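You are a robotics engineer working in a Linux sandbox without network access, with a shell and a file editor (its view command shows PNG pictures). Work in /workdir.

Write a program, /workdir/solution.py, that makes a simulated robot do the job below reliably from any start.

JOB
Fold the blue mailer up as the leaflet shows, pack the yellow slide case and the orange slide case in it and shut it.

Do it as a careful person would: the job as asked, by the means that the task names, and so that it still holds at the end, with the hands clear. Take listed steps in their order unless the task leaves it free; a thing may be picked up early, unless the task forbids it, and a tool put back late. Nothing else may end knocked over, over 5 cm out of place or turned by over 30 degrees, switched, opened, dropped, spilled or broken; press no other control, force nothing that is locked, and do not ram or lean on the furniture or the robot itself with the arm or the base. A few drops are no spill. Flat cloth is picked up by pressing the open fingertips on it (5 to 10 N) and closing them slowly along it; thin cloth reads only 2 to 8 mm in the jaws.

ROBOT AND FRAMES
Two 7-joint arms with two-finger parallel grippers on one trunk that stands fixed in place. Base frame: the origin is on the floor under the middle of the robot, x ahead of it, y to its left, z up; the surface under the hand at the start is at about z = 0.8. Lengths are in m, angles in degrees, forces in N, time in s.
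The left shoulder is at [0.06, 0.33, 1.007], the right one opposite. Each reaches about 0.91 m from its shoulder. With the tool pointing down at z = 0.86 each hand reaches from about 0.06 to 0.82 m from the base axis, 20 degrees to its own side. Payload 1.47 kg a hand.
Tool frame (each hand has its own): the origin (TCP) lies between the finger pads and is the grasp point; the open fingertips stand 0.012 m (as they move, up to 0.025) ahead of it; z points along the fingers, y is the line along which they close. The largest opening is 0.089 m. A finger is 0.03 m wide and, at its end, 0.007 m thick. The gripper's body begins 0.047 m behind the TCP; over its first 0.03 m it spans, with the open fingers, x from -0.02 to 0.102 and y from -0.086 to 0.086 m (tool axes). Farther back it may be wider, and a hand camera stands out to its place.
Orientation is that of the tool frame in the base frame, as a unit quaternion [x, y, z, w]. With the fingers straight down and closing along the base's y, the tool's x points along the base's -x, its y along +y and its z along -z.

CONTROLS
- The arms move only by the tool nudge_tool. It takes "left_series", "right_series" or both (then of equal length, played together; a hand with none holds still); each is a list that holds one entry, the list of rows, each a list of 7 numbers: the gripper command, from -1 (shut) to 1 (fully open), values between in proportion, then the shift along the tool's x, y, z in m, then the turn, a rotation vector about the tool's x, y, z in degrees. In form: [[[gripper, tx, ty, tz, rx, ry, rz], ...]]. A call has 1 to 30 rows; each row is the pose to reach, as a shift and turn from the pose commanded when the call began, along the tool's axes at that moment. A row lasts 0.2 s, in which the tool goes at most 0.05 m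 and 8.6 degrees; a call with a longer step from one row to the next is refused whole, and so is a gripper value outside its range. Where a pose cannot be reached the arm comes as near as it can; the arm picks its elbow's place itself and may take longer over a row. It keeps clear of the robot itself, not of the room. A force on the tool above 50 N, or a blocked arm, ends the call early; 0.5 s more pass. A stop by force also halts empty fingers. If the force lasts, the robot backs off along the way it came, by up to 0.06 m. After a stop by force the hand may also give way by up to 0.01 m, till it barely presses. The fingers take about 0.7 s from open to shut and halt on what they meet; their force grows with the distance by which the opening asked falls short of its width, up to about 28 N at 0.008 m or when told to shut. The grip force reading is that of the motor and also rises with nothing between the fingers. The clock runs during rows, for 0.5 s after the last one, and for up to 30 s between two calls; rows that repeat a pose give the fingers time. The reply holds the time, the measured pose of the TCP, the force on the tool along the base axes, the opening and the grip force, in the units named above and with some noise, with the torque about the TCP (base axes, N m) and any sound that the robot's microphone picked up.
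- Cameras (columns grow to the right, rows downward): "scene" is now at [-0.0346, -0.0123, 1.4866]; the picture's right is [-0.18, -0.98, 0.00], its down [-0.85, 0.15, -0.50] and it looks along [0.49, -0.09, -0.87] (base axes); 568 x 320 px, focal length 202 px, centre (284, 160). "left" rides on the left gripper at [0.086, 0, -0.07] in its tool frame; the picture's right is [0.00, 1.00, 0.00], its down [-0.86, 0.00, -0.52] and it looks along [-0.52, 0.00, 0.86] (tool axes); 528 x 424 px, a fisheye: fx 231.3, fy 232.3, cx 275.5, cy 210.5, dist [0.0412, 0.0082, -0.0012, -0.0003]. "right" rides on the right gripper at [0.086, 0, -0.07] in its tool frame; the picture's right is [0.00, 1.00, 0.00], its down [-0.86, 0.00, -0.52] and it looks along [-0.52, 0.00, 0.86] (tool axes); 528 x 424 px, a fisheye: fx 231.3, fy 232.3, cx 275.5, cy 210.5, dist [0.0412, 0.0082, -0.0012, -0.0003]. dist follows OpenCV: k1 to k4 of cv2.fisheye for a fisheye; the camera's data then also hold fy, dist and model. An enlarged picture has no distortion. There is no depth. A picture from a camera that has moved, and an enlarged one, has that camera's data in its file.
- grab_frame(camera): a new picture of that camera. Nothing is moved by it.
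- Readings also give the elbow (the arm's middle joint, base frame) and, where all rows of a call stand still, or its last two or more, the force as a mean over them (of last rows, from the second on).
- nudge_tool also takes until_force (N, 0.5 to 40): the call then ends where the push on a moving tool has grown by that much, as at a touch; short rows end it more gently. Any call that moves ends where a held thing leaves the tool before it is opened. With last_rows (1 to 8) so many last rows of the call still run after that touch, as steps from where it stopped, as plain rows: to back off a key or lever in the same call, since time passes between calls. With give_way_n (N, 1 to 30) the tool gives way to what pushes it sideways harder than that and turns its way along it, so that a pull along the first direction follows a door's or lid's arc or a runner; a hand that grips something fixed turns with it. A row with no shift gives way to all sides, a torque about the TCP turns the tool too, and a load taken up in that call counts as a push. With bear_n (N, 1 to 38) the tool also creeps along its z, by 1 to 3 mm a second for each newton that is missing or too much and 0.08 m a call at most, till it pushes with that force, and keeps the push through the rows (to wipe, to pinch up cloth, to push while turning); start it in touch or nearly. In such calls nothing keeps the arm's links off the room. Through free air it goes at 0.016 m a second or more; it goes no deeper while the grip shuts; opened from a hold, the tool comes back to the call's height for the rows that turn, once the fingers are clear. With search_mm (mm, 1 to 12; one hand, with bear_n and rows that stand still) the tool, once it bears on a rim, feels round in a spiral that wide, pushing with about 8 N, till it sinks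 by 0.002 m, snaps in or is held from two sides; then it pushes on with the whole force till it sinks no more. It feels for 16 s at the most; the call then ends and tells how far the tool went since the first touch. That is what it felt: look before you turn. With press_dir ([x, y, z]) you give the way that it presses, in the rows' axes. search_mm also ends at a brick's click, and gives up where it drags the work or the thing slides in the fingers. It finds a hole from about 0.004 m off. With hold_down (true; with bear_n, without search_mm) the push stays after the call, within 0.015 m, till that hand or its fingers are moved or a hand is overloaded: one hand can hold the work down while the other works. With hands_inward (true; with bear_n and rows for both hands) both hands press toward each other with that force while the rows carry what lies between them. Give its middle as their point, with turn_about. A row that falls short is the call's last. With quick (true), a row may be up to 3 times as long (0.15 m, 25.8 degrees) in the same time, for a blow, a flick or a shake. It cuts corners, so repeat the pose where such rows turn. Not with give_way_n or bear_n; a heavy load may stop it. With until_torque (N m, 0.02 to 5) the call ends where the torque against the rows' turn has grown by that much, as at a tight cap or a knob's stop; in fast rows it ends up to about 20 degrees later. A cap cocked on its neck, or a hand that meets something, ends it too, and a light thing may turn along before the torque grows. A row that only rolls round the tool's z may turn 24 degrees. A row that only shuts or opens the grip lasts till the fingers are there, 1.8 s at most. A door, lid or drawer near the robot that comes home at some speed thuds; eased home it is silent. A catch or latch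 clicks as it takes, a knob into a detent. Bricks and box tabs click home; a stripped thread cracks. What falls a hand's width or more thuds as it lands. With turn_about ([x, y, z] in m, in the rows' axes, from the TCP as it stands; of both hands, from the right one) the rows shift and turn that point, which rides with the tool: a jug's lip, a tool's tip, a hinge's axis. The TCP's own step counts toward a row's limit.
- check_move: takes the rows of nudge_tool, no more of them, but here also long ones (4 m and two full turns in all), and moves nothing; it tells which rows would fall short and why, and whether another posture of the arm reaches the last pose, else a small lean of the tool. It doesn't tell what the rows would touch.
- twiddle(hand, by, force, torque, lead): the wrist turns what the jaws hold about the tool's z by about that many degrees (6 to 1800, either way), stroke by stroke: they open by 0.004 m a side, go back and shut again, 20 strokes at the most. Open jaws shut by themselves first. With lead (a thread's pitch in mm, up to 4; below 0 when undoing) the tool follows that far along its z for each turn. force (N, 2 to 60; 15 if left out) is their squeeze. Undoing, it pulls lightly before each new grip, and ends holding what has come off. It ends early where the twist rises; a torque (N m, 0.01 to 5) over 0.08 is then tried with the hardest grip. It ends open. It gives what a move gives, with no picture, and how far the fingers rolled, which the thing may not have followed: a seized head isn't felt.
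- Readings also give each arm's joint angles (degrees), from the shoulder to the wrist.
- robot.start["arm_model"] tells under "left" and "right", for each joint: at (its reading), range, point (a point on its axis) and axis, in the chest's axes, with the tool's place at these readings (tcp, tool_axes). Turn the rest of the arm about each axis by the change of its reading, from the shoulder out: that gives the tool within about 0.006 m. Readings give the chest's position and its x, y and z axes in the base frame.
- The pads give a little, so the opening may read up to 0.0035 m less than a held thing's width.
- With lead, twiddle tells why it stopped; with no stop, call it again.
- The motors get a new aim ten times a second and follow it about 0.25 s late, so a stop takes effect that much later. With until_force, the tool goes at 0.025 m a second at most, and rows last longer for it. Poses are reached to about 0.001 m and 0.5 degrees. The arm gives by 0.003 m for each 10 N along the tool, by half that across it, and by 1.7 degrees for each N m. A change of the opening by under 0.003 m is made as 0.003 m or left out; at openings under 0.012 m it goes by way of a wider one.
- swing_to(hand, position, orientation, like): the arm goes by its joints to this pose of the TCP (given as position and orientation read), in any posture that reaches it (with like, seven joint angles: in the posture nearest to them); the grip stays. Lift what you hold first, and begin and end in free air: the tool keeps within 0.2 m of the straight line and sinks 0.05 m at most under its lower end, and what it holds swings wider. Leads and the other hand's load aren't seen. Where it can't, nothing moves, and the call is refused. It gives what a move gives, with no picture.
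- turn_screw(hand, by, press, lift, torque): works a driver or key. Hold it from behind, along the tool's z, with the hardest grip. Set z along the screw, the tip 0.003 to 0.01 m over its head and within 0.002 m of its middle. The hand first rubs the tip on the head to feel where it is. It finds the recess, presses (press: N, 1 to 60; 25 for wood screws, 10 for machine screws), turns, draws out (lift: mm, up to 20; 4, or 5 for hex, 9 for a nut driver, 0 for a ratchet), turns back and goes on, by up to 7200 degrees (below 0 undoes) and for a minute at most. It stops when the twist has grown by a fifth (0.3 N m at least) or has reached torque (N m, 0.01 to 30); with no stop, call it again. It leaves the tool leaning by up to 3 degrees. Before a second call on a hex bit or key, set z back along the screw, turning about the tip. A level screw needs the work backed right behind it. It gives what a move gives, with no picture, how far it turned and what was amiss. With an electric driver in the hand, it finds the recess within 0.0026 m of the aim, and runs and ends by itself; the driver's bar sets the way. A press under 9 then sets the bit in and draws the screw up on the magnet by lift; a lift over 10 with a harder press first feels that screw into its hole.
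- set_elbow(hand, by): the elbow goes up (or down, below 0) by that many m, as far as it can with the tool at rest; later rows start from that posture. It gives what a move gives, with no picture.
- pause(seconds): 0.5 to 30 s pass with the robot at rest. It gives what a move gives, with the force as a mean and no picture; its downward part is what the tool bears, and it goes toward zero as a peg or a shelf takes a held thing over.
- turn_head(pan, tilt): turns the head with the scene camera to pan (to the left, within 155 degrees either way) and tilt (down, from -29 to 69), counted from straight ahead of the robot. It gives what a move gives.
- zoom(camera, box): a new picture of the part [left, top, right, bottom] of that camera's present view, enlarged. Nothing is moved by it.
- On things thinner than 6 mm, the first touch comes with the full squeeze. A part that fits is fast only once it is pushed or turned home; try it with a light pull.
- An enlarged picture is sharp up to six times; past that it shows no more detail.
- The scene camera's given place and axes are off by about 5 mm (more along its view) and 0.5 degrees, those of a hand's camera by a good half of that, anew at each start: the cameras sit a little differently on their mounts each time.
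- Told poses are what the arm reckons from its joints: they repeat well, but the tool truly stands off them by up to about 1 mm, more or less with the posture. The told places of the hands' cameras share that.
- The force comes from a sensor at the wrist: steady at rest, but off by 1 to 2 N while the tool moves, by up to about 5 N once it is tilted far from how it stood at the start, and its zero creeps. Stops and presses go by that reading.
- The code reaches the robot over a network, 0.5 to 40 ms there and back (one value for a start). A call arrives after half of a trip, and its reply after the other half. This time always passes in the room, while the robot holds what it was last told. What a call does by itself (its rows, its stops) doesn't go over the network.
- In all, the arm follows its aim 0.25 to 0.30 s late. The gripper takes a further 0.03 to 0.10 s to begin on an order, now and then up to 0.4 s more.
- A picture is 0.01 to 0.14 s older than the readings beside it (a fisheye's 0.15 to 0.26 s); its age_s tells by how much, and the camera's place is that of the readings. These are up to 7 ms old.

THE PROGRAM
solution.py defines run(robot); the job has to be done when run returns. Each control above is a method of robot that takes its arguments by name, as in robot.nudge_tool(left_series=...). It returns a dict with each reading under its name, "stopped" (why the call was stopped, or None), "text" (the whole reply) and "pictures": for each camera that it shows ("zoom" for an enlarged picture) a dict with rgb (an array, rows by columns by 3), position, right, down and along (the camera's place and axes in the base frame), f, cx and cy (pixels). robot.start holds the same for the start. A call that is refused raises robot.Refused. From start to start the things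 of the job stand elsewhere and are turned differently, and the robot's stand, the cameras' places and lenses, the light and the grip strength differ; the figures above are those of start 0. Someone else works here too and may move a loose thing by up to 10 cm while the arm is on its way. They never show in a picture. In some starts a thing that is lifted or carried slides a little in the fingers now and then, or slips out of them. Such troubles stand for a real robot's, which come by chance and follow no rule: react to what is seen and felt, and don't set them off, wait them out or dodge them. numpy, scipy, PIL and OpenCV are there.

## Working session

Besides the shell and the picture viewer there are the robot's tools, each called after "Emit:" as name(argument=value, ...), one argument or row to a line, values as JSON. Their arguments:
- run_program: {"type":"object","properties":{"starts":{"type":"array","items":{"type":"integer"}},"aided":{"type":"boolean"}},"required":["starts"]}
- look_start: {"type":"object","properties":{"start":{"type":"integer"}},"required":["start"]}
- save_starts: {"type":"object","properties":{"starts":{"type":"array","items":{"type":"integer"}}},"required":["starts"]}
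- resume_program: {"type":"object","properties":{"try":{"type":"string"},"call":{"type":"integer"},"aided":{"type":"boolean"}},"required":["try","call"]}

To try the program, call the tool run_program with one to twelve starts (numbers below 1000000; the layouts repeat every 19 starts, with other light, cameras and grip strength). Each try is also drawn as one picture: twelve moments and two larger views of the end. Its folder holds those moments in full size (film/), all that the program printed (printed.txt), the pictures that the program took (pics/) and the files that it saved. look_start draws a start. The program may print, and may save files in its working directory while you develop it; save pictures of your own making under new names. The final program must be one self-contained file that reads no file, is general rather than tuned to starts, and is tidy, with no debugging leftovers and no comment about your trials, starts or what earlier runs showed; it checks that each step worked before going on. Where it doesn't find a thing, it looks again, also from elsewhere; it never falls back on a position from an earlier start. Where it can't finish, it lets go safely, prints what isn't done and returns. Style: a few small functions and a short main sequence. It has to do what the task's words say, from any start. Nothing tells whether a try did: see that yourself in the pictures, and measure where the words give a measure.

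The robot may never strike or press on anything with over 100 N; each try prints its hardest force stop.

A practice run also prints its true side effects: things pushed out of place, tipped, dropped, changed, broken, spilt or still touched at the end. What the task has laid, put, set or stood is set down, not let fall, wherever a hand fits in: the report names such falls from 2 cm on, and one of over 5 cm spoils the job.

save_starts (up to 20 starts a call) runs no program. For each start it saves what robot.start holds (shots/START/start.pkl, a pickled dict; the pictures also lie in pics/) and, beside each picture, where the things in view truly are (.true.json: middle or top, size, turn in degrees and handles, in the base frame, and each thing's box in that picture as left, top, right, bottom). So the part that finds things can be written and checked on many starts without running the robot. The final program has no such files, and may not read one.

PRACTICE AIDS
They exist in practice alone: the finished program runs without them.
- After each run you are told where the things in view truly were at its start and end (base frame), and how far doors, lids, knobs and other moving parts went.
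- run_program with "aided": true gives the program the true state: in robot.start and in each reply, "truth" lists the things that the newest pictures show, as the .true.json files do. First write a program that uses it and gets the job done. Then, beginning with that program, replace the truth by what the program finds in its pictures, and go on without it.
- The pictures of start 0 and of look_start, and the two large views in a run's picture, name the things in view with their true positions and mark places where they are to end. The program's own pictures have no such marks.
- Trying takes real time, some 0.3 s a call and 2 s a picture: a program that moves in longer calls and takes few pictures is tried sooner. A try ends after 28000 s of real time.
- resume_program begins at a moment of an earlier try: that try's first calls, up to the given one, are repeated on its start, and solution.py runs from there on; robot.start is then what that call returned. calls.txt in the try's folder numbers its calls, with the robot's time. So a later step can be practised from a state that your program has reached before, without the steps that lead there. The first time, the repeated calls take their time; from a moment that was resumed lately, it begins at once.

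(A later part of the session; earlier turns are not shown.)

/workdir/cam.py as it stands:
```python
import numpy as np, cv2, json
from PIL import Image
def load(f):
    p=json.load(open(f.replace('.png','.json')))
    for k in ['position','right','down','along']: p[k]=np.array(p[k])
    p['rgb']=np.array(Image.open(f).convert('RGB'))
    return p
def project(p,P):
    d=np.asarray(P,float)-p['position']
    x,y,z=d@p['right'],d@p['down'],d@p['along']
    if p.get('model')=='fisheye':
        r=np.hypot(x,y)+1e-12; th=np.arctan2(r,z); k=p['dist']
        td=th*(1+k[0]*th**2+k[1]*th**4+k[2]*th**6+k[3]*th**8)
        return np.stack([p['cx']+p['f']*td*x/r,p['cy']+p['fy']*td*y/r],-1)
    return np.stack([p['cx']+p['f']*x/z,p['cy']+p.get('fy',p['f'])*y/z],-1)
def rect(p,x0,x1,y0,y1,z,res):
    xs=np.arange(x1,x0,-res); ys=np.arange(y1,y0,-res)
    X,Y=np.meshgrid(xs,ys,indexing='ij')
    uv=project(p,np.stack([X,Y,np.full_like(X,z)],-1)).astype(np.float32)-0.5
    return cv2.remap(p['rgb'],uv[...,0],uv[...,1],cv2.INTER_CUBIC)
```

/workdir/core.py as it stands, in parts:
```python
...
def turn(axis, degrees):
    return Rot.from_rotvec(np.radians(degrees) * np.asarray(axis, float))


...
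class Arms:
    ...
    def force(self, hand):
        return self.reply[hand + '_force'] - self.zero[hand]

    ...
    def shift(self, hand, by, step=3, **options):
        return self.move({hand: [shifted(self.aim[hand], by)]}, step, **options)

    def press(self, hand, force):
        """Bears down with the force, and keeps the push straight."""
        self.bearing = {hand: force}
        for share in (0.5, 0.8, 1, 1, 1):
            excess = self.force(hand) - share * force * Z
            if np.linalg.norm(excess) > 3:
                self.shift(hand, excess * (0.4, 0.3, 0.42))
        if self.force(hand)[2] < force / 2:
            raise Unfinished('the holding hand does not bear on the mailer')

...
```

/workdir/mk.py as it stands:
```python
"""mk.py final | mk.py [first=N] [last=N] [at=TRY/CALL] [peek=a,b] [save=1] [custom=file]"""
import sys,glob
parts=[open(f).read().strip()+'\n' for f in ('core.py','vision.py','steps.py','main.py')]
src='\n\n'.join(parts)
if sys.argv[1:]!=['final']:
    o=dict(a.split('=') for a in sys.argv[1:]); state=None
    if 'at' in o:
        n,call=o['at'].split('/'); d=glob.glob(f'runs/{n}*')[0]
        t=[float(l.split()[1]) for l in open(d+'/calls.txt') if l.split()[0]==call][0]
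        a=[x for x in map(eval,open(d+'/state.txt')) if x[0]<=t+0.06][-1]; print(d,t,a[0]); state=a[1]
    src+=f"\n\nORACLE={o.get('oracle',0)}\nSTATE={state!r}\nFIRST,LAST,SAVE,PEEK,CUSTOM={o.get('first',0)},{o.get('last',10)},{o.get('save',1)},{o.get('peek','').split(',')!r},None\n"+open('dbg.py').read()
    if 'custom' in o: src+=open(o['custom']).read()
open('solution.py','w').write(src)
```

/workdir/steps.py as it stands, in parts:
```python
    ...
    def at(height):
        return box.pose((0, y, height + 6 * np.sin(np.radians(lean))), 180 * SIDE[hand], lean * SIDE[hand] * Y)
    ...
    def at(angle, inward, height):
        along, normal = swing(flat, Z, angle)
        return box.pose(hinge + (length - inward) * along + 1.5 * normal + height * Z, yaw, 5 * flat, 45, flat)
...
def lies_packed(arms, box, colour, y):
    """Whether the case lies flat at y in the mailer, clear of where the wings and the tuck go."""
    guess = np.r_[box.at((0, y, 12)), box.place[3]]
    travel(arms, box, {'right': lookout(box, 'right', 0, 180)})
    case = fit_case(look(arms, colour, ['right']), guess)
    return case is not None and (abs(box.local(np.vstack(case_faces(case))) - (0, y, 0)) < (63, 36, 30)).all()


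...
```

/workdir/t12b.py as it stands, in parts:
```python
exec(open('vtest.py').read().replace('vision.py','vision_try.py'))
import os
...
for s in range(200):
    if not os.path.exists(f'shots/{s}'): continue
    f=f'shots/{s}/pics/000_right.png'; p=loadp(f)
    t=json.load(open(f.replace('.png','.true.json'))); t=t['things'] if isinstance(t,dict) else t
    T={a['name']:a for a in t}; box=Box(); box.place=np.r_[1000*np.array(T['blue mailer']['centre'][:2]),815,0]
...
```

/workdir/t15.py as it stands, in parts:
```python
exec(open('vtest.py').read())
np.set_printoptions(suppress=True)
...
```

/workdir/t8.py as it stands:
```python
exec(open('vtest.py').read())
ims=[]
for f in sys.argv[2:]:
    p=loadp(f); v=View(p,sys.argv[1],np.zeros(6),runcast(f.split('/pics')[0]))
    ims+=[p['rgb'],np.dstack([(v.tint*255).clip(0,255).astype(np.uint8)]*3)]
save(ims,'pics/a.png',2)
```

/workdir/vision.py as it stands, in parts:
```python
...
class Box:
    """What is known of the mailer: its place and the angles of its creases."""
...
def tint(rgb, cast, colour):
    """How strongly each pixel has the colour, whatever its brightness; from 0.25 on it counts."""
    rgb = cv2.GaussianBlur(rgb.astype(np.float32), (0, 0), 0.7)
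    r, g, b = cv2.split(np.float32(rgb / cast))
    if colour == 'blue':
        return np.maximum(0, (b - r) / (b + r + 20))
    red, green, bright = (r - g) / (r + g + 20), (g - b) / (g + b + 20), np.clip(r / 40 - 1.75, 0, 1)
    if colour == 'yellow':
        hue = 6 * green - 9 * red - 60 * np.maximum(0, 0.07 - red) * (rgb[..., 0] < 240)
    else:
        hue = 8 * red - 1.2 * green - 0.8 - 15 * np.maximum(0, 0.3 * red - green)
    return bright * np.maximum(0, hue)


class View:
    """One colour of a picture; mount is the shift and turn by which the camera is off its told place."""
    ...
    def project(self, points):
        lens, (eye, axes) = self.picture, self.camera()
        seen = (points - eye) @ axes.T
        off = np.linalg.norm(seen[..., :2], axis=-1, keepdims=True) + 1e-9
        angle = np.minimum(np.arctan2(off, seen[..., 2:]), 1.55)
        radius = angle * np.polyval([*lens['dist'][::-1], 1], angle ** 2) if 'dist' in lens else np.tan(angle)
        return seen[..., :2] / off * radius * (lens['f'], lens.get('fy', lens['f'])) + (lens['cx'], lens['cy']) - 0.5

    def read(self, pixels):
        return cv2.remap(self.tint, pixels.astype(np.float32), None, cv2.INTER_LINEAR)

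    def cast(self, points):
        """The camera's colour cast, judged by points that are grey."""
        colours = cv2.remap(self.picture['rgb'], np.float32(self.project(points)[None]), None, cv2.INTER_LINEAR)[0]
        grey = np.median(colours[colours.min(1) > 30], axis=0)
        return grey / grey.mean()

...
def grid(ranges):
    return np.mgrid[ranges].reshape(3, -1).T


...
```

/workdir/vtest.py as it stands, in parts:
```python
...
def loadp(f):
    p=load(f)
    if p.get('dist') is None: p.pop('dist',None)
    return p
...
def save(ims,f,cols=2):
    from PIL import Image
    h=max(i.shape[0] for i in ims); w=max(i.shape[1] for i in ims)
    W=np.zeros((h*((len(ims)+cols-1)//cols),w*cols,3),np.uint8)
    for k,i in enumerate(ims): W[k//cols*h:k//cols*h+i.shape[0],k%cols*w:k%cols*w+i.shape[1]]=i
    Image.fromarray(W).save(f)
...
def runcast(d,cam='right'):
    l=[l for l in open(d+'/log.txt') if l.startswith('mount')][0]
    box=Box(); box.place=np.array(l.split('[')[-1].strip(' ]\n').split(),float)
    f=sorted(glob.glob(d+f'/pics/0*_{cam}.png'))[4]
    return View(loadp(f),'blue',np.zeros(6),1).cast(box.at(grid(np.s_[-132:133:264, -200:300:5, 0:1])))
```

```bash
cd /workdir && python t8.py yellow runs/052_start134/pics/305_right.png runs/052_start153/pics/305_right.png; cat dbg.py
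```

```text
# ======== debug layer
import pickle, time, functools
NAMES={'right side':'far side','left side':'near side','right back ear':'far back ear','left back ear':'near back ear','right front ear':'far front ear','left front ear':'near front ear','front wall':'front wall','wall top':'wall top','inner wall':'inner wall','back wall':'back wall','lid':'lid','right lid wing':'far wing','left lid wing':'near wing','lid flap':'tuck'}
SH=lambda n:''.join(w[0] for w in n.split()).upper() if ' ' in n else n[:3].upper()
SH=lambda n,f=SH:'FRW' if n=='front wall' else f(n)
G={'T':{},'last':{},'n':0,'pics':[]}
_log=open('log.txt','w')
def log(*a): print(*a,file=_log,flush=True)
np.set_printoptions(suppress=True)
def both(*a): print(*a); log(*a)
def truth(rep):
    t=rep.get('truth') or []; t=t['things'] if isinstance(t,dict) else t
    return {a['name']:a for a in t}
def true_state():
    T=G['T']; m=T.get('blue mailer')
    return (np.r_[1000*np.array(m['centre'][:2]),815,m['yaw']] if m else None),{v:T['blue mailer '+k]['now'] for k,v in NAMES.items() if 'blue mailer '+k in T}
def look(arms, colour, cameras=OTHER):
    V=[]
    if arms.reply['t']-G.get('tt',-9)>4: G['T']={}
    G['tt']=arms.reply['t']
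    for c in cameras:
        r=arms.robot.grab_frame(camera=c); G['T'].update(truth(r)); V.append(View(r['pictures'][c], colour, arms.mount[c], arms.cast[c]))
    G['views']=V
    return V
def peek(arms,tag=''):
    if not AIDED(arms): return
    look(arms,'blue'); p,a=true_state()
    ch=' '.join(f'{SH(k)}={v:.0f}' for k,v in a.items() if abs(v-G['last'].get(k,0))>0.9); G['last'].update({k:v for k,v in a.items() if abs(v-G['last'].get(k,0))>0.9})
    log('      peek',tag,None if p is None else p[[0,1,3]].round(),ch)
AIDED=lambda arms:'truth' in arms.robot.start
_survey=survey
def survey(box,views,*creases):
    before=(box.place.copy(),dict(box.angles)); t=time.process_time(); now=G['arms'].reply['t']
    ok=_survey(box,views,*creases)
    p,a=true_state(); G['n']+=1
    pickle.dump(dict(views=[(v.picture,v.mount.copy()) for v in views],before=before,creases=creases,place=p,angles=a,t=now),open(f"sv{G['n']:02d}.pkl",'wb')) if SAVE else None
    n=[agreement([v],mailer_faces(box.place,box.angles)) for v in views]
    s=' '.join(f"{SH(k)}={v:.0f}"+(f"/{a[k]:.0f}" if k in a else '') for k,v in box.angles.items() if k in creases or (k in a and abs(a[k]-v)>(14 if k.endswith(' ear') else 6)))
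    log(f"   sv{G['n']} t={now:.0f}",n,(box.place if p is None else box.place-p)[[0,1,3]].round(1),s,'' if ok else 'NOT SEEN',f'{time.process_time()-t:.1f}s')
    if (abs(box.place-before[0])>10).any(): log('   MOVED',(box.place-before[0]).round())
    if p is not None and (abs(box.place-p)[[0,1,3]]>(6,4,2)).any(): log('   BAD PLACE')
    G['last'].update(a)
    if ORACLE and p is not None: box.angles.update(a)
    return ok
_fit_case=fit_case
def fit_case(views,guess):
    c=_fit_case(views,guess); G['n']+=1
    T={k:v for k,v in G['T'].items() if 'slide case' in k}
    pickle.dump(dict(views=[(v.picture,v.mount.copy()) for v in views],guess=guess,truth=T),open(f"cs{G['n']:02d}.pkl",'wb')) if SAVE else None
    s=''
    if c is not None:
        s=f'{c.round(1)} {[agreement([v],case_faces(c)) for v in views]}'
        if T:
            t=min(T.values(),key=lambda t:np.linalg.norm(1000*np.array(t['centre'])-c[:3])); s+=f" err {(c[:3]-1000*np.array(t['centre'])).round(1)} {wrap(c[3]-t['yaw'],180):.1f} tilt {t['tilt']}"
    log(f"   cs{G['n']}",s or 'None')
    return c
_move=Arms.move
def _logged(self,ways,*a,**k):
    import sys
    ok=_move(self,ways,*a,**k); f=sys._getframe(1)
    while f.f_code.co_name in('shift',): f=f.f_back
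    name=f.f_code.co_name
    with open('state.txt','a') as o: o.write(repr((self.reply['t'],dict(aim={h:v.tolist() for h,v in self.aim.items()},zero={h:v.tolist() for h,v in self.zero.items()},mount={h:v.tolist() for h,v in self.mount.items()},cast={h:v.tolist() for h,v in self.cast.items()},place=G['box'].place.tolist(),angles={k:float(v) for k,v in G['box'].angles.items()})))+'\n')
    err={h:self.position(h)-self.aim[h][:3] for h in ways}
    if name!='travel' or max(np.linalg.norm(e) for e in err.values())>2.5:
        log(f"    {self.reply['t']:.1f} {name}",*[f"{h[0]} e=%.1f,%.1f,%.1f F=%.1f,%.1f,%.1f g={self.gap(h):.1f}/{self.reply[h+'_grip_force']:.0f}"%(*err[h],*self.force(h)) for h in ways],'' if ok else 'STOP '+self.reply['stopped']+str([self.reply[h+'_force'] for h in OTHER]),*([self.reply[h+'_joint angles'] for h in ways] if max(np.linalg.norm(e) for e in err.values())>25 else []))
    if name in PEEK: peek(self)
    if name in('pick','place','carry') and 'case' in PEEK and AIDED(self):
        V=look(self,'blue',['right']); G['n']+=1; hand=self.measured('right'); R=attitude(hand[3],hand[4:7]); tips=hand[:3]+tip_length(54)*R.apply(Z)
        T={k:v for k,v in G['T'].items() if 'slide case' in k}
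        if T:
            k,t=min(T.items(),key=lambda t:np.linalg.norm(1000*np.array(t[1]['centre'])-tips))
            log('      case',G['n'],k[0],R.inv().apply(1000*np.array(t['centre'])-tips).round(),round(wrap(t['yaw']-hand[3],180)),t['tilt'])
            pickle.dump(dict(views=[(v.picture,v.mount.copy()) for v in V],hand=hand,truth=T),open(f"ih{G['n']:02d}.pkl",'wb'))
    return ok
Arms.move=_logged
class Spy:
    def __init__(s,r): s.r=r
    def __getattr__(s,n):
        f=getattr(s.r,n)
        if n in('start','Refused'): return f
        def g(**k):
            rep=f(**k)
            if n=='swing_to': log('    SWING',k['hand'],np.round(k['like']),rep[k['hand']+'_joint angles'],rep['t'])
            for line in rep['text'].split('\n'):
                if line.split(':')[0] not in rep and not line.startswith(('truth','picture','left joints allow','right joints allow')) and n not in('grab_frame','zoom') or 'heard' in line: log('    TEXT',n,line[:260])
            return rep
        return g
def run(robot):
    robot=Spy(robot)
    arms,box=Arms(robot),Box(); G['box']=box; G['arms']=arms
    if STATE:
        for k in {'aim','zero','mount','cast'}&set(STATE): setattr(arms,k,{h:np.array(v) for h,v in STATE[k].items()})
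        box.place,box.angles=np.array(STATE['place']),STATE['angles']
    for title,step in (CUSTOM or STEPS[FIRST:LAST]):
        log('==',title,arms.reply['t'],*[np.round(arms.reply[h+'_joint angles']).astype(int) for h in OTHER])
        try: step(arms,box)
        except (Unfinished,robot.Refused) as reason:
            both('FAILED',title,arms.reply['t'],reason); break
        if step is find_blank: log('mount',arms.mount['left'].round(2),arms.mount['right'].round(2),'cast',arms.cast['left'].round(2),arms.cast['right'].round(2),box.place.round(1))
    else: both('all done',arms.reply['t'])
    if LAST>=10 and not CUSTOM: withdraw(arms,box)
```

View /workdir/pics/a.png

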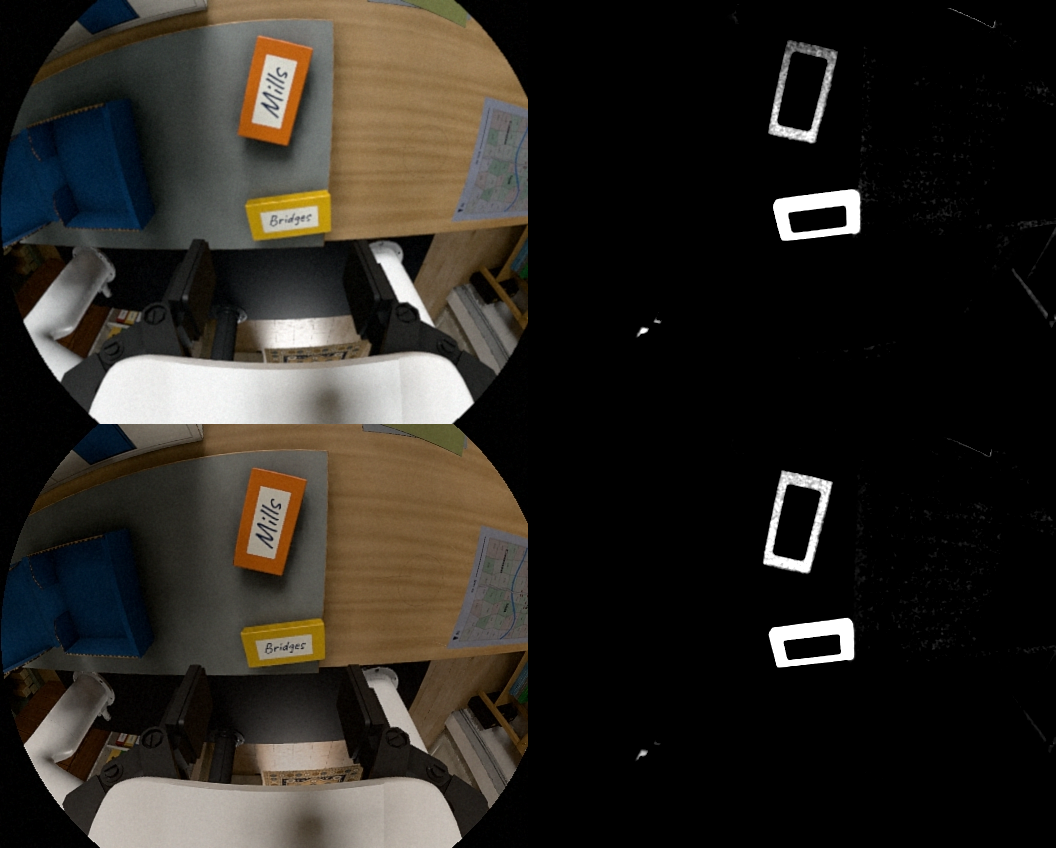

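```bash
cd /workdir && cat > t13.py <<'E'
exec(open('vtest.py').read())
import os
R={'y':[],'o':[]}
def rim(p,mount,cast,a,tag):
    v=View(p,'blue',mount,1)
    c=1000*np.array(a['centre'])+8.5*Z
    P=np.array([(x,y,0) for x in range(-46,47,4) for y in (-22,22)]+[(x,y,0) for x in (-46,46) for y in range(-22,23,4)])
    best=None
    for dy in (0,90):
        q=v.project(c+turn(Z,a['yaw']+dy).apply(P))
        if q.min()<3 or q[:,1].max()>330: continue
        col=cv2.remap(cv2.GaussianBlur(p['rgb'].astype(np.float32),(0,0),0.7),np.float32(q[None]),None,cv2.INTER_LINEAR)[0]
        r,g,b=(col/cast).T
        sat=np.median((r-b)/(r+b+20))
        if best is None or sat>best[0]: best=(sat,np.median((r-g)/(r+g+20)),np.median((g-b)/(g+b+20)),np.median((r-g)/np.maximum(r-b,1)),*np.median(col,0))
    if best and best[0]>0.12: R[a['name'][0]].append((*best,tag))
for s in range(200):
    if not os.path.exists(f'shots/{s}'): continue
    f=f'shots/{s}/pics/000_right.png'; p=loadp(f)
    t=json.load(open(f.replace('.png','.true.json'))); t=t['things'] if isinstance(t,dict) else t
    T={a['name']:a for a in t}; box=Box(); box.place=np.r_[1000*np.array(T['blue mailer']['centre'][:2]),815,0]
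    v=View(p,'blue',np.zeros(6),1); cast=v.cast(box.at(grid(np.s_[-132:133:264, -200:300:5, 0:1])))
    for n in ('yellow','orange'):
        a=T.get(n+' slide case')
        if a: rim(p,np.zeros(6),cast,a,f's{s}')
for f in sorted(glob.glob('runs/0[345]*/cs*.pkl')):
    d=pickle.load(open(f,'rb'))
    try: cast=runcast(f.rsplit('/',1)[0])
    except Exception: continue
    for k,a in (d.get('truth') or {}).items():
        p,m=d['views'][-1]
        rim(p,m,cast,a,f[5:-4])
pickle.dump(R,open('rim.pkl','wb'))
im=np.full((600,900,3),255,np.uint8)
for n,c in (('y',(200,180,0)),('o',(255,60,0))):
    A=np.array([x[:-1] for x in R[n]]); print(n,len(A)); print(np.percentile(A,[0,2,10,50,90,98,100],axis=0).round(2))
    for x in A: cv2.circle(im,(int(50+x[2]*900),int(550-x[1]*1100)),3,c,-1)
for g in np.arange(0,1,.1): cv2.putText(im,f'{g:.1f}',(int(40+g*900),590),0,.4,(0,0,0)); cv2.putText(im,f'{g:.1f}',(0,int(550-g*1100)),0,.4,(0,0,0))
save([im],'pics/a.png',1)
for x in sorted(R['y'],key=lambda x:-x[3])[:6]: print('y',np.round(x[:-1],2),x[-1])
for x in sorted(R['o'],key=lambda x:x[3])[:6]: print('o',np.round(x[:-1],2),x[-1])
E
python t13.py
```

```text
y 189
[[1.8000e-01 3.0000e-02 1.5000e-01 1.4000e-01 2.9180e+01 3.4500e+01
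  2.7000e+00]
 [2.7000e-01 7.0000e-02 2.3000e-01 2.3000e-01 1.0621e+02 7.8910e+01
  3.9000e+00]
 [4.5000e-01 1.1000e-01 3.6000e-01 2.5000e-01 1.3777e+02 1.0494e+02
  1.0880e+01]
 [6.8000e-01 1.2000e-01 6.0000e-01 2.7000e-01 2.0523e+02 1.6116e+02
  3.1200e+01]
 [7.6000e-01 1.3000e-01 7.1000e-01 3.3000e-01 2.4558e+02 1.9537e+02
  7.6190e+01]
 [7.9000e-01 1.4000e-01 7.4000e-01 4.1000e-01 2.5430e+02 2.0954e+02
  1.0846e+02]
 [8.1000e-01 2.9000e-01 7.6000e-01 5.5000e-01 2.5474e+02 2.3356e+02
  1.5761e+02]]
o 174
[[1.5000e-01 7.0000e-02 8.0000e-02 5.2000e-01 1.1903e+02 5.7640e+01
  4.3300e+00]
 [2.8000e-01 1.9000e-01 1.0000e-01 5.4000e-01 1.3671e+02 6.9400e+01
  1.1170e+01]
 [3.8000e-01 2.3000e-01 1.6000e-01 5.6000e-01 1.7219e+02 9.0160e+01
  1.6590e+01]
 [5.7000e-01 2.9000e-01 3.4000e-01 6.1000e-01 2.2339e+02 1.2396e+02
  5.2650e+01]
 [7.3000e-01 3.1000e-01 5.4000e-01 6.9000e-01 2.4971e+02 1.4965e+02
  9.8940e+01]
 [7.6000e-01 3.2000e-01 5.9000e-01 7.2000e-01 2.5441e+02 1.6361e+02
  1.1948e+02]
 [7.9000e-01 3.2000e-01 6.4000e-01 7.6000e-01 2.5466e+02 1.8753e+02
  1.4626e+02]]
y [  0.65   0.28   0.44   0.55 184.07 100.85  30.49] 038_start5/cs33
y [  0.67   0.29   0.47   0.55 191.92  99.24  28.23] 038_start5/cs35
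y [  0.64   0.22   0.45   0.47 200.9  112.82  32.71] 038_start5/cs38
y [2.7000e-01 1.0000e-01 1.8000e-01 4.1000e-01 2.3990e+02 1.9596e+02
 1.2021e+02] s40
y [3.7000e-01 1.2000e-01 2.5000e-01 4.1000e-01 2.3975e+02 1.9110e+02
 1.0242e+02] s22
y [5.9000e-01 1.6000e-01 4.4000e-01 3.9000e-01 1.8710e+02 1.1183e+02
 3.2990e+01] 038_start5/cs41
o [2.2000e-01 1.0000e-01 1.1000e-01 5.2000e-01 2.4237e+02 1.8214e+02
 1.4626e+02] 039_start46/cs02
o [  0.68   0.27   0.5    0.53 252.09 138.35  33.97] 042_start63/cs24
o [  0.63   0.29   0.42   0.53 229.51 113.99  16.62] 038_start12/cs22
o [  0.79   0.31   0.64   0.54 123.48  58.23   4.33] 042_start65/cs28
o [  0.75   0.3    0.58   0.54 141.28  69.87  10.35] 042_start61/cs25
o [  0.78   0.31   0.61   0.54 177.83  90.04  12.81] 039_start56/cs12
```

View /workdir/pics/a.png

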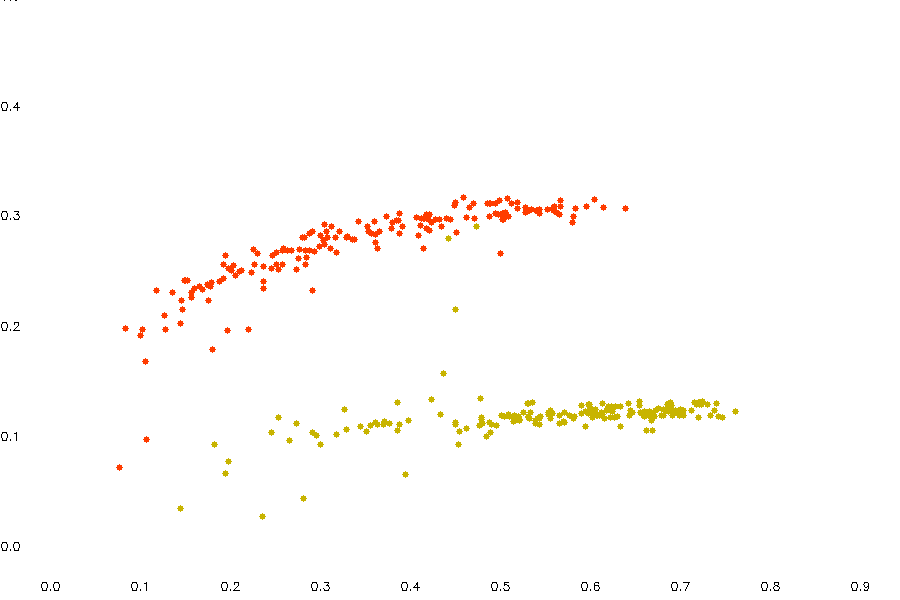

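```bash
cd /workdir && python - <<'E'
s=open('vision.py').read()
s=s.replace("""        hue = 6 * green - 9 * red - 60 * np.maximum(0, 0.07 - red) * (rgb[..., 0] < 240)
""","""        hue = 6 * green - 9 * red - 60 * np.maximum(red - 0.17, 0.07 - red).clip(0) * ((rgb[..., 0] < 240) | (red > 0.1))
""")
s=s.replace("""        hue = 6 * green - 9 * red - 60 * np.maximum(red - 0.17, 0.07 - red).clip(0) * ((rgb[..., 0] < 240) | (red > 0.1))
""","""        too_green, too_red = np.maximum(0, 0.07 - red) * (rgb[..., 0] < 240), np.maximum(0, red - 0.17)
        hue = 6 * green - 9 * red - 60 * too_green - 40 * too_red
""")
open('vision.py','w').write(s)
E
python t8.py yellow runs/052_start134/pics/305_right.png runs/052_start153/pics/305_right.png; python t12.py | tail -20; python t6.py 038,039,042,052 | tail -40; python t8.py yellow runs/052_start134/pics/305_right.png runs/052_start153/pics/305_right.png; grep -n " press " runs/052_start133/log.txt | tail -12
```

```text
13 [0.99 1.03 0.97] yellow FP 1.14
18 [1.   1.04 0.96] yellow FP 0.84
26 [1.18 0.98 0.84] yellow FP 7.05
40 [1.03 1.03 0.94] yellow 0.52 5
51 [1.05 0.99 0.96] orange FP 0.68
038_start10/cs21 y [40, 47] [ 0.7 -1.2  1.4] [-7.  1.] 0
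038_start10/cs25 o 1 None [  3.  19. -16.]
038_start10/cs27 o 2 None [ -6.  13. -21.]
038_start10/cs28 o 2 None [ -6.   9. -21.]
038_start10/cs29 o 2 None [ -2.   9. -21.]
038_start10/cs30 o 2 None [ -6.  13. -21.]
038_start10/cs31 o 2 None [ -6.   9. -21.]
038_start12/cs22 y [40] [ -9.   -0.5 -23.8] [ 3. 30.] 53
038_start12/cs24 y 2 None [-17.  50. -24.]
038_start16/cs22 y [45] [-2.3  0.  -4. ] [ 1. -6.] 0
038_start5/cs27 o 1 None [-1. 50.  3.]
038_start5/cs29 o [36, 49] [-1.   0.6 -0. ] [-1.  2.] 180
038_start5/cs30 o 1 None [ 38.   7. -24.]
038_start5/cs32 o [33, 50] [-1.4  0.   0.1] [29.  2.] 152
038_start5/cs33 o [48] [ 0.6 -0.5 -0.6] [4. 2.] 180
038_start5/cs35 o [38, 53] [-1.  -0.5  0.6] [0. 1.] 180
038_start5/cs37 o [34, 58] [-0.4 -0.3  0.3] [0. 2.] 180
038_start5/cs38 o [43] [ 0.   0.6 -0.7] [4. 1.] 180
038_start5/cs40 o [35, 57] [-1.2  0.3  0.3] [1. 2.] 180
038_start5/cs41 o [43] [-1.1 -0.6 -3.8] [5. 3.] 180
038_start7/cs22 y [44] [-4.   1.6 -6.7] [2. 1.] 0
039_start20/cs02 y [38, 45] [-0.1 -0.9  1.2] [-6. -1.] 0
039_start21/cs14 o [37, 44] [-0.3  0.1  2.2] [-5. -8.] 13
039_start38/cs14 o [39, 53] [0.6 0.8 1.3] [ -0. -15.] 18
039_start56/cs02 y [41, 64] [-1.2 -2.  -3.3] [  2. -25.] 25
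042_start57/cs24 o [43, 49] [ 0.3 -0.   2.2] [ -0. -16.] 16
042_start58/cs23 y [39, 50] [ 0.1 -0.8  1.1] [-6. -1.] 0
042_start58/cs25 y [40, 50] [ 0.4 -0.3  1.4] [-6. -0.] 0
042_start58/cs29 o [40] [3.3 0.8 4.7] [ 0. -0.] 0
042_start60/cs24 y [42] [-3.1  0.3 -4.7] [ 1. -0.] 0
042_start63/cs21 y [41, 51] [-0.7  0.8  0.2] [-6. -0.] 0
042_start65/cs25 y [40] [-2.1  1.3 -5.4] [ 1. -1.] 0
042_start66/cs24 o [49, 56] [-1.   0.   0.7] [ -0. -18.] 17
042_start75/cs21 y [39, 50] [-0.6 -0.9 -4.1] [  1. -21.] 22
y 2 34 [-0.3 -0.2 -0.2 35.3 -1.7 -0.3] [0.9 0.7 0.9 3.5 2.2 1.1] 29.0
y 1 27 [ 0.   0.3 -1.7 40.9  0.7 -1. ] [1.6 0.6 2.  1.6 0.6 1.2] 38.0
o 2 33 [ 0.1 -0.2  1.4 37.8 -0.6  0.8] [0.7 0.6 0.8 1.7 1.2 1.5] 34.0
o 1 28 [ 0.7  0.1  0.7 41.8  0.5  0.6] [1.4 0.6 2.2 2.  1.7 1. ] 39.0
0.3012147867410072
21:    70.9 press r e=0.6,0.6,2.3 F=-1.3,-0.2,4.6 g=0.0/22 
22:    72.1 press r e=1.0,0.7,10.0 F=-6.6,-5.5,22.3 g=0.0/21 
23:    73.1 press r e=3.6,2.2,14.1 F=-4.9,-4.9,29.0 g=0.0/21 
24:    73.8 press r e=5.4,3.6,15.4 F=-1.3,-2.4,30.5 g=0.0/21 
25:    74.6 press r e=6.0,4.3,16.0 F=-0.2,-0.2,29.3 g=0.0/22 
59:    215.9 press l e=0.8,0.2,2.5 F=-1.6,1.3,6.2 g=0.0/22 
60:    217.0 press l e=1.7,-0.1,9.9 F=-12.0,10.5,34.7 g=0.0/21 
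61:    218.0 press l e=6.4,-3.1,8.7 F=2.9,-3.2,17.1 g=0.0/21 
62:    219.2 press l e=5.3,-2.3,15.0 F=-11.1,9.1,45.4 g=0.0/21 
63:    220.3 press l e=7.5,-3.2,9.2 F=5.7,-4.8,15.4 g=0.0/21 
```

View /workdir/pics/a.png

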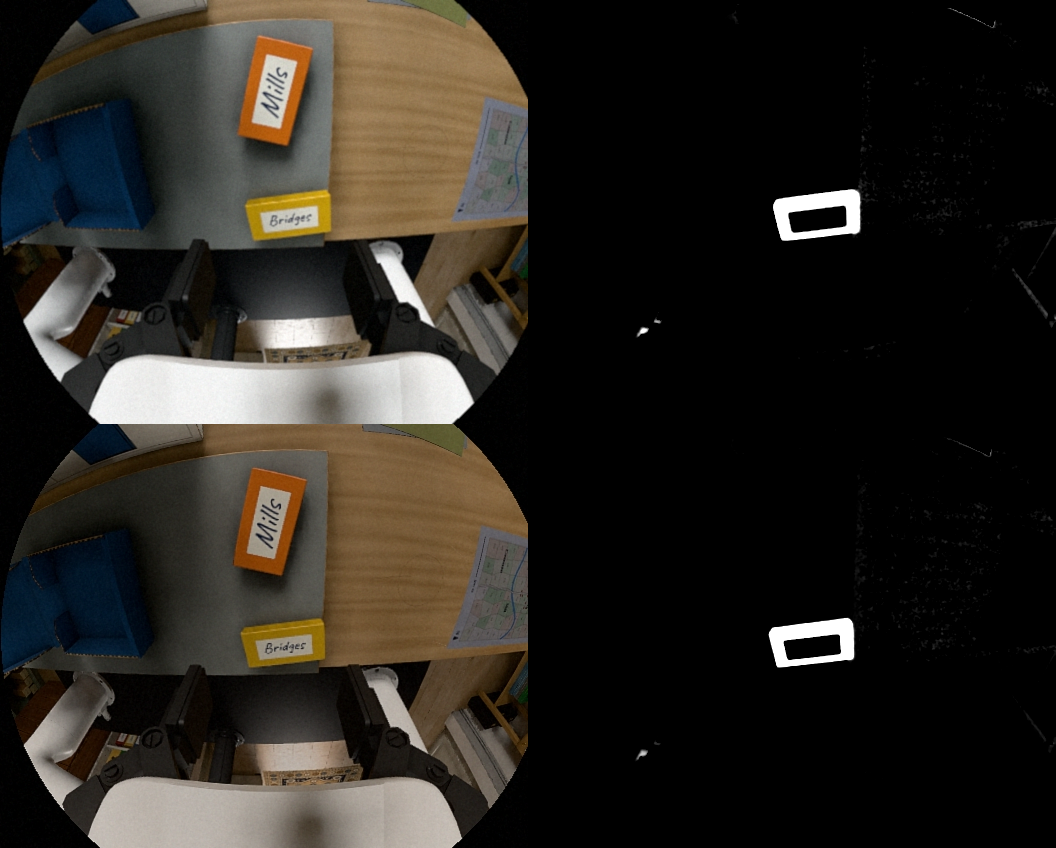

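```bash
cd /workdir && python - <<'E'
s=open('core.py').read()
old=s[s.index("        for share in (0.5, 0.8, 1, 1, 1):"):s.index("        if self.force(hand)[2] < force / 2:\n            raise")]
s=s.replace(old,"""        for _ in range(9):
            excess = self.force(hand) - force * Z
            if np.linalg.norm(excess) < 3:
                break
            self.shift(hand, 0.27 * excess)
""")
open('core.py','w').write(s)
s=open('steps.py').read()
s=s.replace("- (0, y, 0)) < (63, 36, 30)).all()","- (0, y, 11)) < (63, 36, 19)).all()")
open('steps.py','w').write(s)
E
python mk.py final && awk 'length>120' solution.py; python -m pyflakes solution.py 2>&1 | head; wc -l solution.py; cp solution.py old/final_053.py
python - <<'E'
exec(open('vtest.py').read())
import subprocess
ims=[]
for s in (26,13):
    f=f'shots/{s}/pics/000_right.png'; p=loadp(f)
    t=json.load(open(f.replace('.png','.true.json'))); t=t['things'] if isinstance(t,dict) else t
    T={a['name']:a for a in t}; box=Box(); box.place=np.r_[1000*np.array(T['blue mailer']['centre'][:2]),815,0]
    cast=View(p,'blue',np.zeros(6),1).cast(box.at(grid(np.s_[-132:133:264, -200:300:5, 0:1])))
    v=View(p,'yellow',np.zeros(6),cast)
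    ims+=[p['rgb'],np.dstack([(v.tint*255).clip(0,255).astype(np.uint8)]*3)]
save(ims,'pics/a.png',2)
E
```

```text
python3.13: No module named pyflakes
921 solution.py
```

View /workdir/pics/a.png

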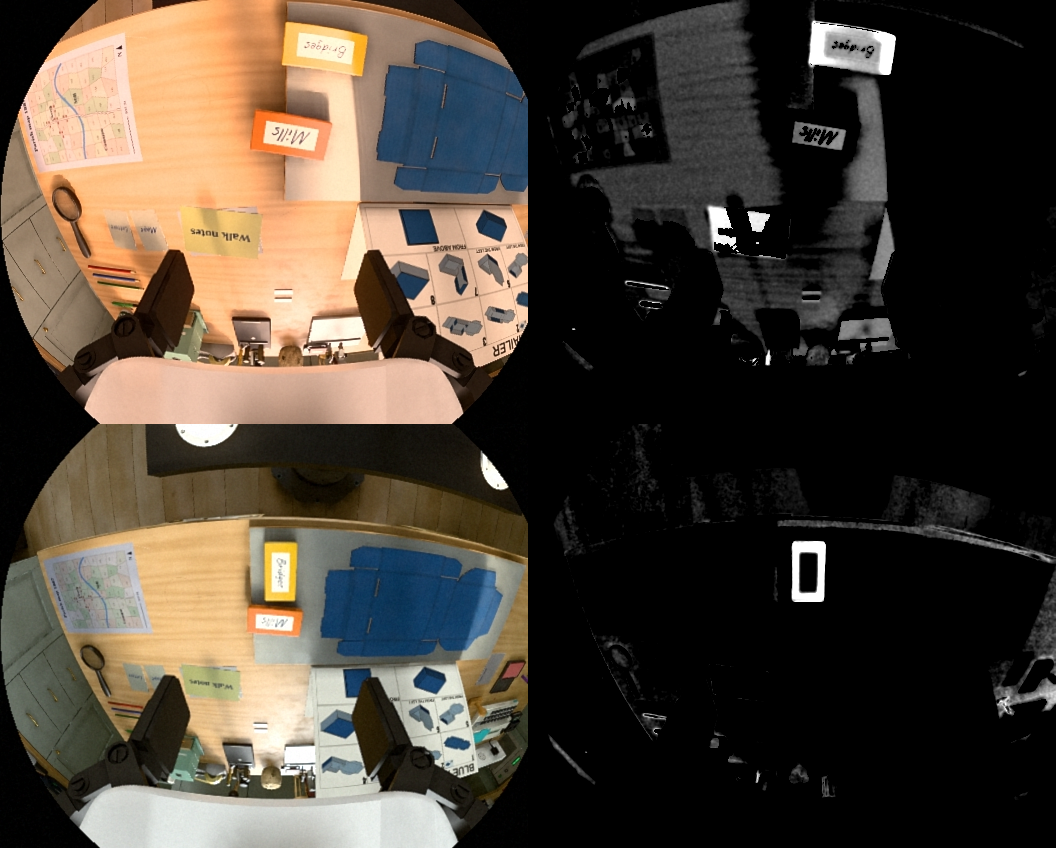

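Emit:
run_program(
  starts=[163,165,166,167,168,169,170,171,172,173,176,178],
)

```text
start 163: the program ran to its end; ended at 632 s after 346 calls; force stops 0; side effects: none; picture: runs/053_start163/film.png
truly, at the start (base frame, m): blue mailer middle [0.326, 0.126, 0.816], turned 0.0 degrees; yellow slide case middle [0.258, -0.133, 0.824], turned 0.0 degrees; blue mailer inside top [0.326, 0.127, 0.818], turned 0.0 degrees; orange slide case middle [0.387, -0.173, 0.824], turned -47.0 degrees; blue mailer right side middle [0.425, 0.126, 0.816], turned to 0.0 degrees (shut 90.0, open 0.0); mailer leaflet middle [0.58, 0.145, 0.933], turned -90.0 degrees; blue mailer back wall middle [0.326, 0.225, 0.816], turned to -0.0 degrees (shut 90.0, open 0.0); packing board middle [0.326, 0.152, 0.807], turned -90.0 degrees; blue mailer right back ear middle [0.425, 0.224, 0.816], turned to 0.0 degrees (shut 90.0, open 0.0); blue mailer front wall middle [0.326, 0.026, 0.816], turned to -0.0 degrees (shut 90.0, open 0.0); blue mailer inner wall middle [0.326, -0.025, 0.816], turned to 0.0 degrees (shut 90.0, open 0.0); blue mailer left side middle [0.227, 0.126, 0.816], turned to 0.0 degrees (shut 90.0, open 0.0); blue mailer right front ear middle [0.425, 0.024, 0.816], turned to -0.0 degrees (shut 90.0, open 0.0); blue mailer wall top middle [0.326, 0.001, 0.816], turned to 0.0 degrees (shut 90.0, open 0.0); blue mailer left back ear middle [0.227, 0.224, 0.816], turned to 0.0 degrees (shut 90.0, open 0.0); blue mailer lid middle [0.326, 0.319, 0.816], turned to 0.0 degrees (shut 90.0, open 0.0)
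truly, at the end (base frame, m): blue mailer middle [0.329, 0.122, 0.816], turned -1.0 degrees; blue mailer inside top [0.329, 0.124, 0.818], turned -1.0 degrees; blue mailer wall top middle [0.328, 0.049, 0.862], turned to 82.2 degrees (shut 90.0, open 0.0); blue mailer front wall middle [0.328, 0.046, 0.839], turned to 89.4 degrees (shut 90.0, open 0.0); blue mailer inner wall middle [0.328, 0.053, 0.84], turned to 96.8 degrees (shut 90.0, open 0.0); blue mailer lid flap middle [0.328, 0.057, 0.841], turned to 86.0 degrees (shut 90.0, open 0.0); blue mailer lid middle [0.329, 0.13, 0.86], turned to 93.6 degrees (shut 90.0, open 0.0); blue mailer back wall middle [0.329, 0.2, 0.839], turned to 87.3 degrees (shut 90.0, open 0.0); blue mailer right back ear middle [0.381, 0.195, 0.839], turned to 89.3 degrees (shut 90.0, open 0.0); blue mailer left back ear middle [0.278, 0.197, 0.839], turned to 89.3 degrees (shut 90.0, open 0.0); blue mailer right lid wing middle [0.397, 0.126, 0.843], turned to 101.5 degrees (shut 90.0, open 0.0); blue mailer left lid wing middle [0.26, 0.128, 0.843], turned to 101.6 degrees (shut 90.0, open 0.0); blue mailer right side middle [0.405, 0.122, 0.839], turned to 89.3 degrees (shut 90.0, open 0.0); blue mailer left side middle [0.252, 0.123, 0.839], turned to 89.3 degrees (shut 90.0, open 0.0); packing board middle [0.326, 0.153, 0.807], turned -90.0 degrees; mailer leaflet middle [0.58, 0.145, 0.933], turned -90.0 degrees
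truly, parts that move: blue mailer right side turns from 90 (shut) to 0 (open) degrees: 0 at the start, 0 to 141.4 on the way, 89.3 at the end; blue mailer back wall turns from 90 (shut) to 0 (open) degrees: -0 at the start, -0.1 to 90.6 on the way, 87.3 at the end; blue mailer right back ear turns from 90 (shut) to 0 (open) degrees: 0 at the start, -14.7 to 148.1 on the way, 89.3 at the end; blue mailer front wall turns from 90 (shut) to 0 (open) degrees: -0 at the start, -0 to 90.7 on the way, 89.4 at the end; blue mailer inner wall turns from 90 (shut) to 0 (open) degrees: 0 at the start, 0 to 110.9 on the way, 96.8 at the end; blue mailer left side turns from 90 (shut) to 0 (open) degrees: 0 at the start, 0 to 145.4 on the way, 89.3 at the end; blue mailer right front ear turns from 90 (shut) to 0 (open) degrees: -0 at the start, -14.7 to 148.1 on the way, 89.6 at the end; blue mailer wall top turns from 90 (shut) to 0 (open) degrees: 0 at the start, 0 to 98.2 on the way, 82.2 at the end

start 165: the program ran to its end; ended at 630 s after 345 calls; force stops 0; side effects: none; picture: runs/053_start165/film.png
truly, at the start (base frame, m): blue mailer middle [0.43, 0.068, 0.816], turned 0.0 degrees; yellow slide case middle [0.362, -0.19, 0.824], turned 0.0 degrees; blue mailer inside top [0.43, 0.07, 0.818], turned 0.0 degrees; orange slide case middle [0.459, -0.2, 0.824], turned -95.0 degrees; blue mailer left side middle [0.331, 0.068, 0.816], turned to 0.0 degrees (shut 90.0, open 0.0); blue mailer left back ear middle [0.331, 0.167, 0.816], turned to 0.0 degrees (shut 90.0, open 0.0); blue mailer back wall middle [0.43, 0.168, 0.816], turned to -0.0 degrees (shut 90.0, open 0.0); packing board middle [0.43, 0.095, 0.807], turned -90.0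 degrees; blue mailer front wall middle [0.43, -0.031, 0.816], turned to -0.0 degrees (shut 90.0, open 0.0); blue mailer left front ear middle [0.331, -0.033, 0.816], turned to -0.0 degrees (shut 90.0, open 0.0); blue mailer right side middle [0.529, 0.068, 0.816], turned to 0.0 degrees (shut 90.0, open 0.0); blue mailer left lid wing middle [0.341, 0.264, 0.816], turned to 0.0 degrees (shut 90.0, open 0.0); blue mailer right back ear middle [0.529, 0.167, 0.816], turned to 0.0 degrees (shut 90.0, open 0.0); blue mailer lid middle [0.43, 0.262, 0.816], turned to 0.0 degrees (shut 90.0, open 0.0); blue mailer wall top middle [0.43, -0.057, 0.816], turned to 0.0 degrees (shut 90.0, open 0.0); blue mailer inner wall middle [0.43, -0.082, 0.816], turned to 0.0 degrees (shut 90.0, open 0.0)
truly, at the end (base frame, m): blue mailer middle [0.427, 0.062, 0.816], turned 1.0 degrees; blue mailer inside top [0.427, 0.064, 0.818], turned 1.0 degrees; blue mailer wall top middle [0.428, -0.012, 0.862], turned to 80.7 degrees (shut 90.0, open 0.0); blue mailer front wall middle [0.428, -0.015, 0.839], turned to 89.4 degrees (shut 90.0, open 0.0); blue mailer inner wall middle [0.428, -0.008, 0.84], turned to 98.3 degrees (shut 90.0, open 0.0); blue mailer lid flap middle [0.428, -0.003, 0.84], turned to 85.7 degrees (shut 90.0, open 0.0); blue mailer lid middle [0.427, 0.069, 0.86], turned to 94.0 degrees (shut 90.0, open 0.0); blue mailer back wall middle [0.426, 0.14, 0.839], turned to 87.3 degrees (shut 90.0, open 0.0); blue mailer right back ear middle [0.477, 0.136, 0.839], turned to 89.4 degrees (shut 90.0, open 0.0); blue mailer left back ear middle [0.375, 0.135, 0.839], turned to 89.4 degrees (shut 90.0, open 0.0); blue mailer left lid wing middle [0.359, 0.066, 0.843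], turned to 102.4 degrees (shut 90.0, open 0.0); blue mailer right lid wing middle [0.495, 0.068, 0.843], turned to 101.6 degrees (shut 90.0, open 0.0); blue mailer right side middle [0.504, 0.063, 0.839], turned to 89.9 degrees (shut 90.0, open 0.0); blue mailer left side middle [0.351, 0.061, 0.839], turned to 90.3 degrees (shut 90.0, open 0.0); packing board middle [0.43, 0.095, 0.807], turned -90.0 degrees; mailer leaflet middle [0.68, 0.095, 0.933], turned -90.0 degrees
truly, parts that move: blue mailer left side turns from 90 (shut) to 0 (open) degrees: 0 at the start, 0 to 145 on the way, 90.3 at the end; blue mailer left back ear turns from 90 (shut) to 0 (open) degrees: 0 at the start, -25 to 147.8 on the way, 89.4 at the end; blue mailer back wall turns from 90 (shut) to 0 (open) degrees: -0 at the start, -0.1 to 90.6 on the way, 87.3 at the end; blue mailer front wall turns from 90 (shut) to 0 (open) degrees: -0 at the start, -0 to 90.7 on the way, 89.4 at the end; blue mailer left front ear turns from 90 (shut) to 0 (open) degrees: -0 at the start, -25.1 to 147.3 on the way, 89.6 at the end; blue mailer right side turns from 90 (shut) to 0 (open) degrees: 0 at the start, 0 to 144.5 on the way, 89.9 at the end; blue mailer left lid wing turns from 90 (shut) to 0 (open) degrees: 0 at the start, 0 to 172 on the way, 102.4 at the end; blue mailer right back ear turns from 90 (shut) to 0 (open) degrees: 0 at the start, -23.7 to 146.5 on the way, 89.4 at the end

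start 166: the program ran to its end; ended at 819 s after 482 calls; force stops 0; side effects: none; picture: runs/053_start166/film.png
truly, at the start (base frame, m): blue mailer middle [0.32, 0.041, 0.816], turned 1.0 degrees; yellow slide case middle [0.251, -0.237, 0.824], turned 68.0 degrees; blue mailer inside top [0.32, 0.043, 0.818], turned 1.0 degrees; orange slide case middle [0.391, -0.217, 0.824], turned 1.0 degrees; mailer leaflet middle [0.58, 0.095, 0.933], turned -90.0 degrees; blue mailer right side middle [0.419, 0.042, 0.816], turned to 0.0 degrees (shut 90.0, open 0.0); blue mailer right back ear middle [0.418, 0.141, 0.816], turned to 0.0 degrees (shut 90.0, open 0.0); blue mailer back wall middle [0.319, 0.14, 0.816], turned to -0.0 degrees (shut 90.0, open 0.0); packing board middle [0.32, 0.068, 0.807], turned -89.0 degrees; blue mailer inner wall middle [0.322, -0.11, 0.816], turned to 0.0 degrees (shut 90.0, open 0.0); blue mailer wall top middle [0.322, -0.084, 0.816], turned to 0.0 degrees (shut 90.0, open 0.0); blue mailer right front ear middle [0.42, -0.06, 0.816], turned to -0.0 degrees (shut 90.0, open 0.0); blue mailer right lid wing middle [0.407, 0.238, 0.816], turned to 0.0 degrees (shut 90.0, open 0.0); blue mailer front wall middle [0.321, -0.058, 0.816], turned to -0.0 degrees (shut 90.0, open 0.0); booklet middle [0.55, -0.36, 0.803], turned -97.0 degrees; blue mailer lid middle [0.318, 0.234, 0.816], turned to 0.0 degrees (shut 90.0, open 0.0)
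truly, at the end (base frame, m): blue mailer middle [0.253, -0.023, 0.816], turned -8.0 degrees; yellow slide case middle [0.289, 0.02, 0.849], turned -13.0 degrees; blue mailer inside top [0.253, -0.022, 0.818], turned -8.0 degrees; orange slide case middle [0.391, -0.216, 0.824], turned 1.0 degrees; blue mailer lid flap middle [0.285, 0.217, 0.932], turned to 41.0 degrees (shut 90.0, open 0.0); blue mailer right lid wing middle [0.343, 0.136, 0.893], turned to 101.6 degrees (shut 90.0, open 0.0); blue mailer lid middle [0.276, 0.152, 0.877], turned to 1.8 degrees (shut 90.0, open 0.0); blue mailer left lid wing middle [0.208, 0.154, 0.893], turned to 101.9 degrees (shut 90.0, open 0.0); blue mailer wall top middle [0.243, -0.096, 0.862], turned to 84.4 degrees (shut 90.0, open 0.0); blue mailer left back ear middle [0.212, 0.058, 0.839], turned to 85.1 degrees (shut 90.0, open 0.0); blue mailer right back ear middle [0.314, 0.046, 0.839], turned to 82.5 degrees (shut 90.0, open 0.0); blue mailer left side middle [0.176, -0.013, 0.839], turned to 88.9 degrees (shut 90.0, open 0.0); blue mailer right side middle [0.329, -0.034, 0.839], turned to 88.8 degrees (shut 90.0, open 0.0); blue mailer back wall middle [0.266, 0.072, 0.828], turned to 30.1 degrees (shut 90.0, open 0.0); blue mailer inner wall middle [0.243, -0.092, 0.84], turned to 94.6 degrees (shut 90.0, open 0.0); blue mailer front wall middle [0.242, -0.099, 0.839], turned to 89.4 degrees (shut 90.0, open 0.0)
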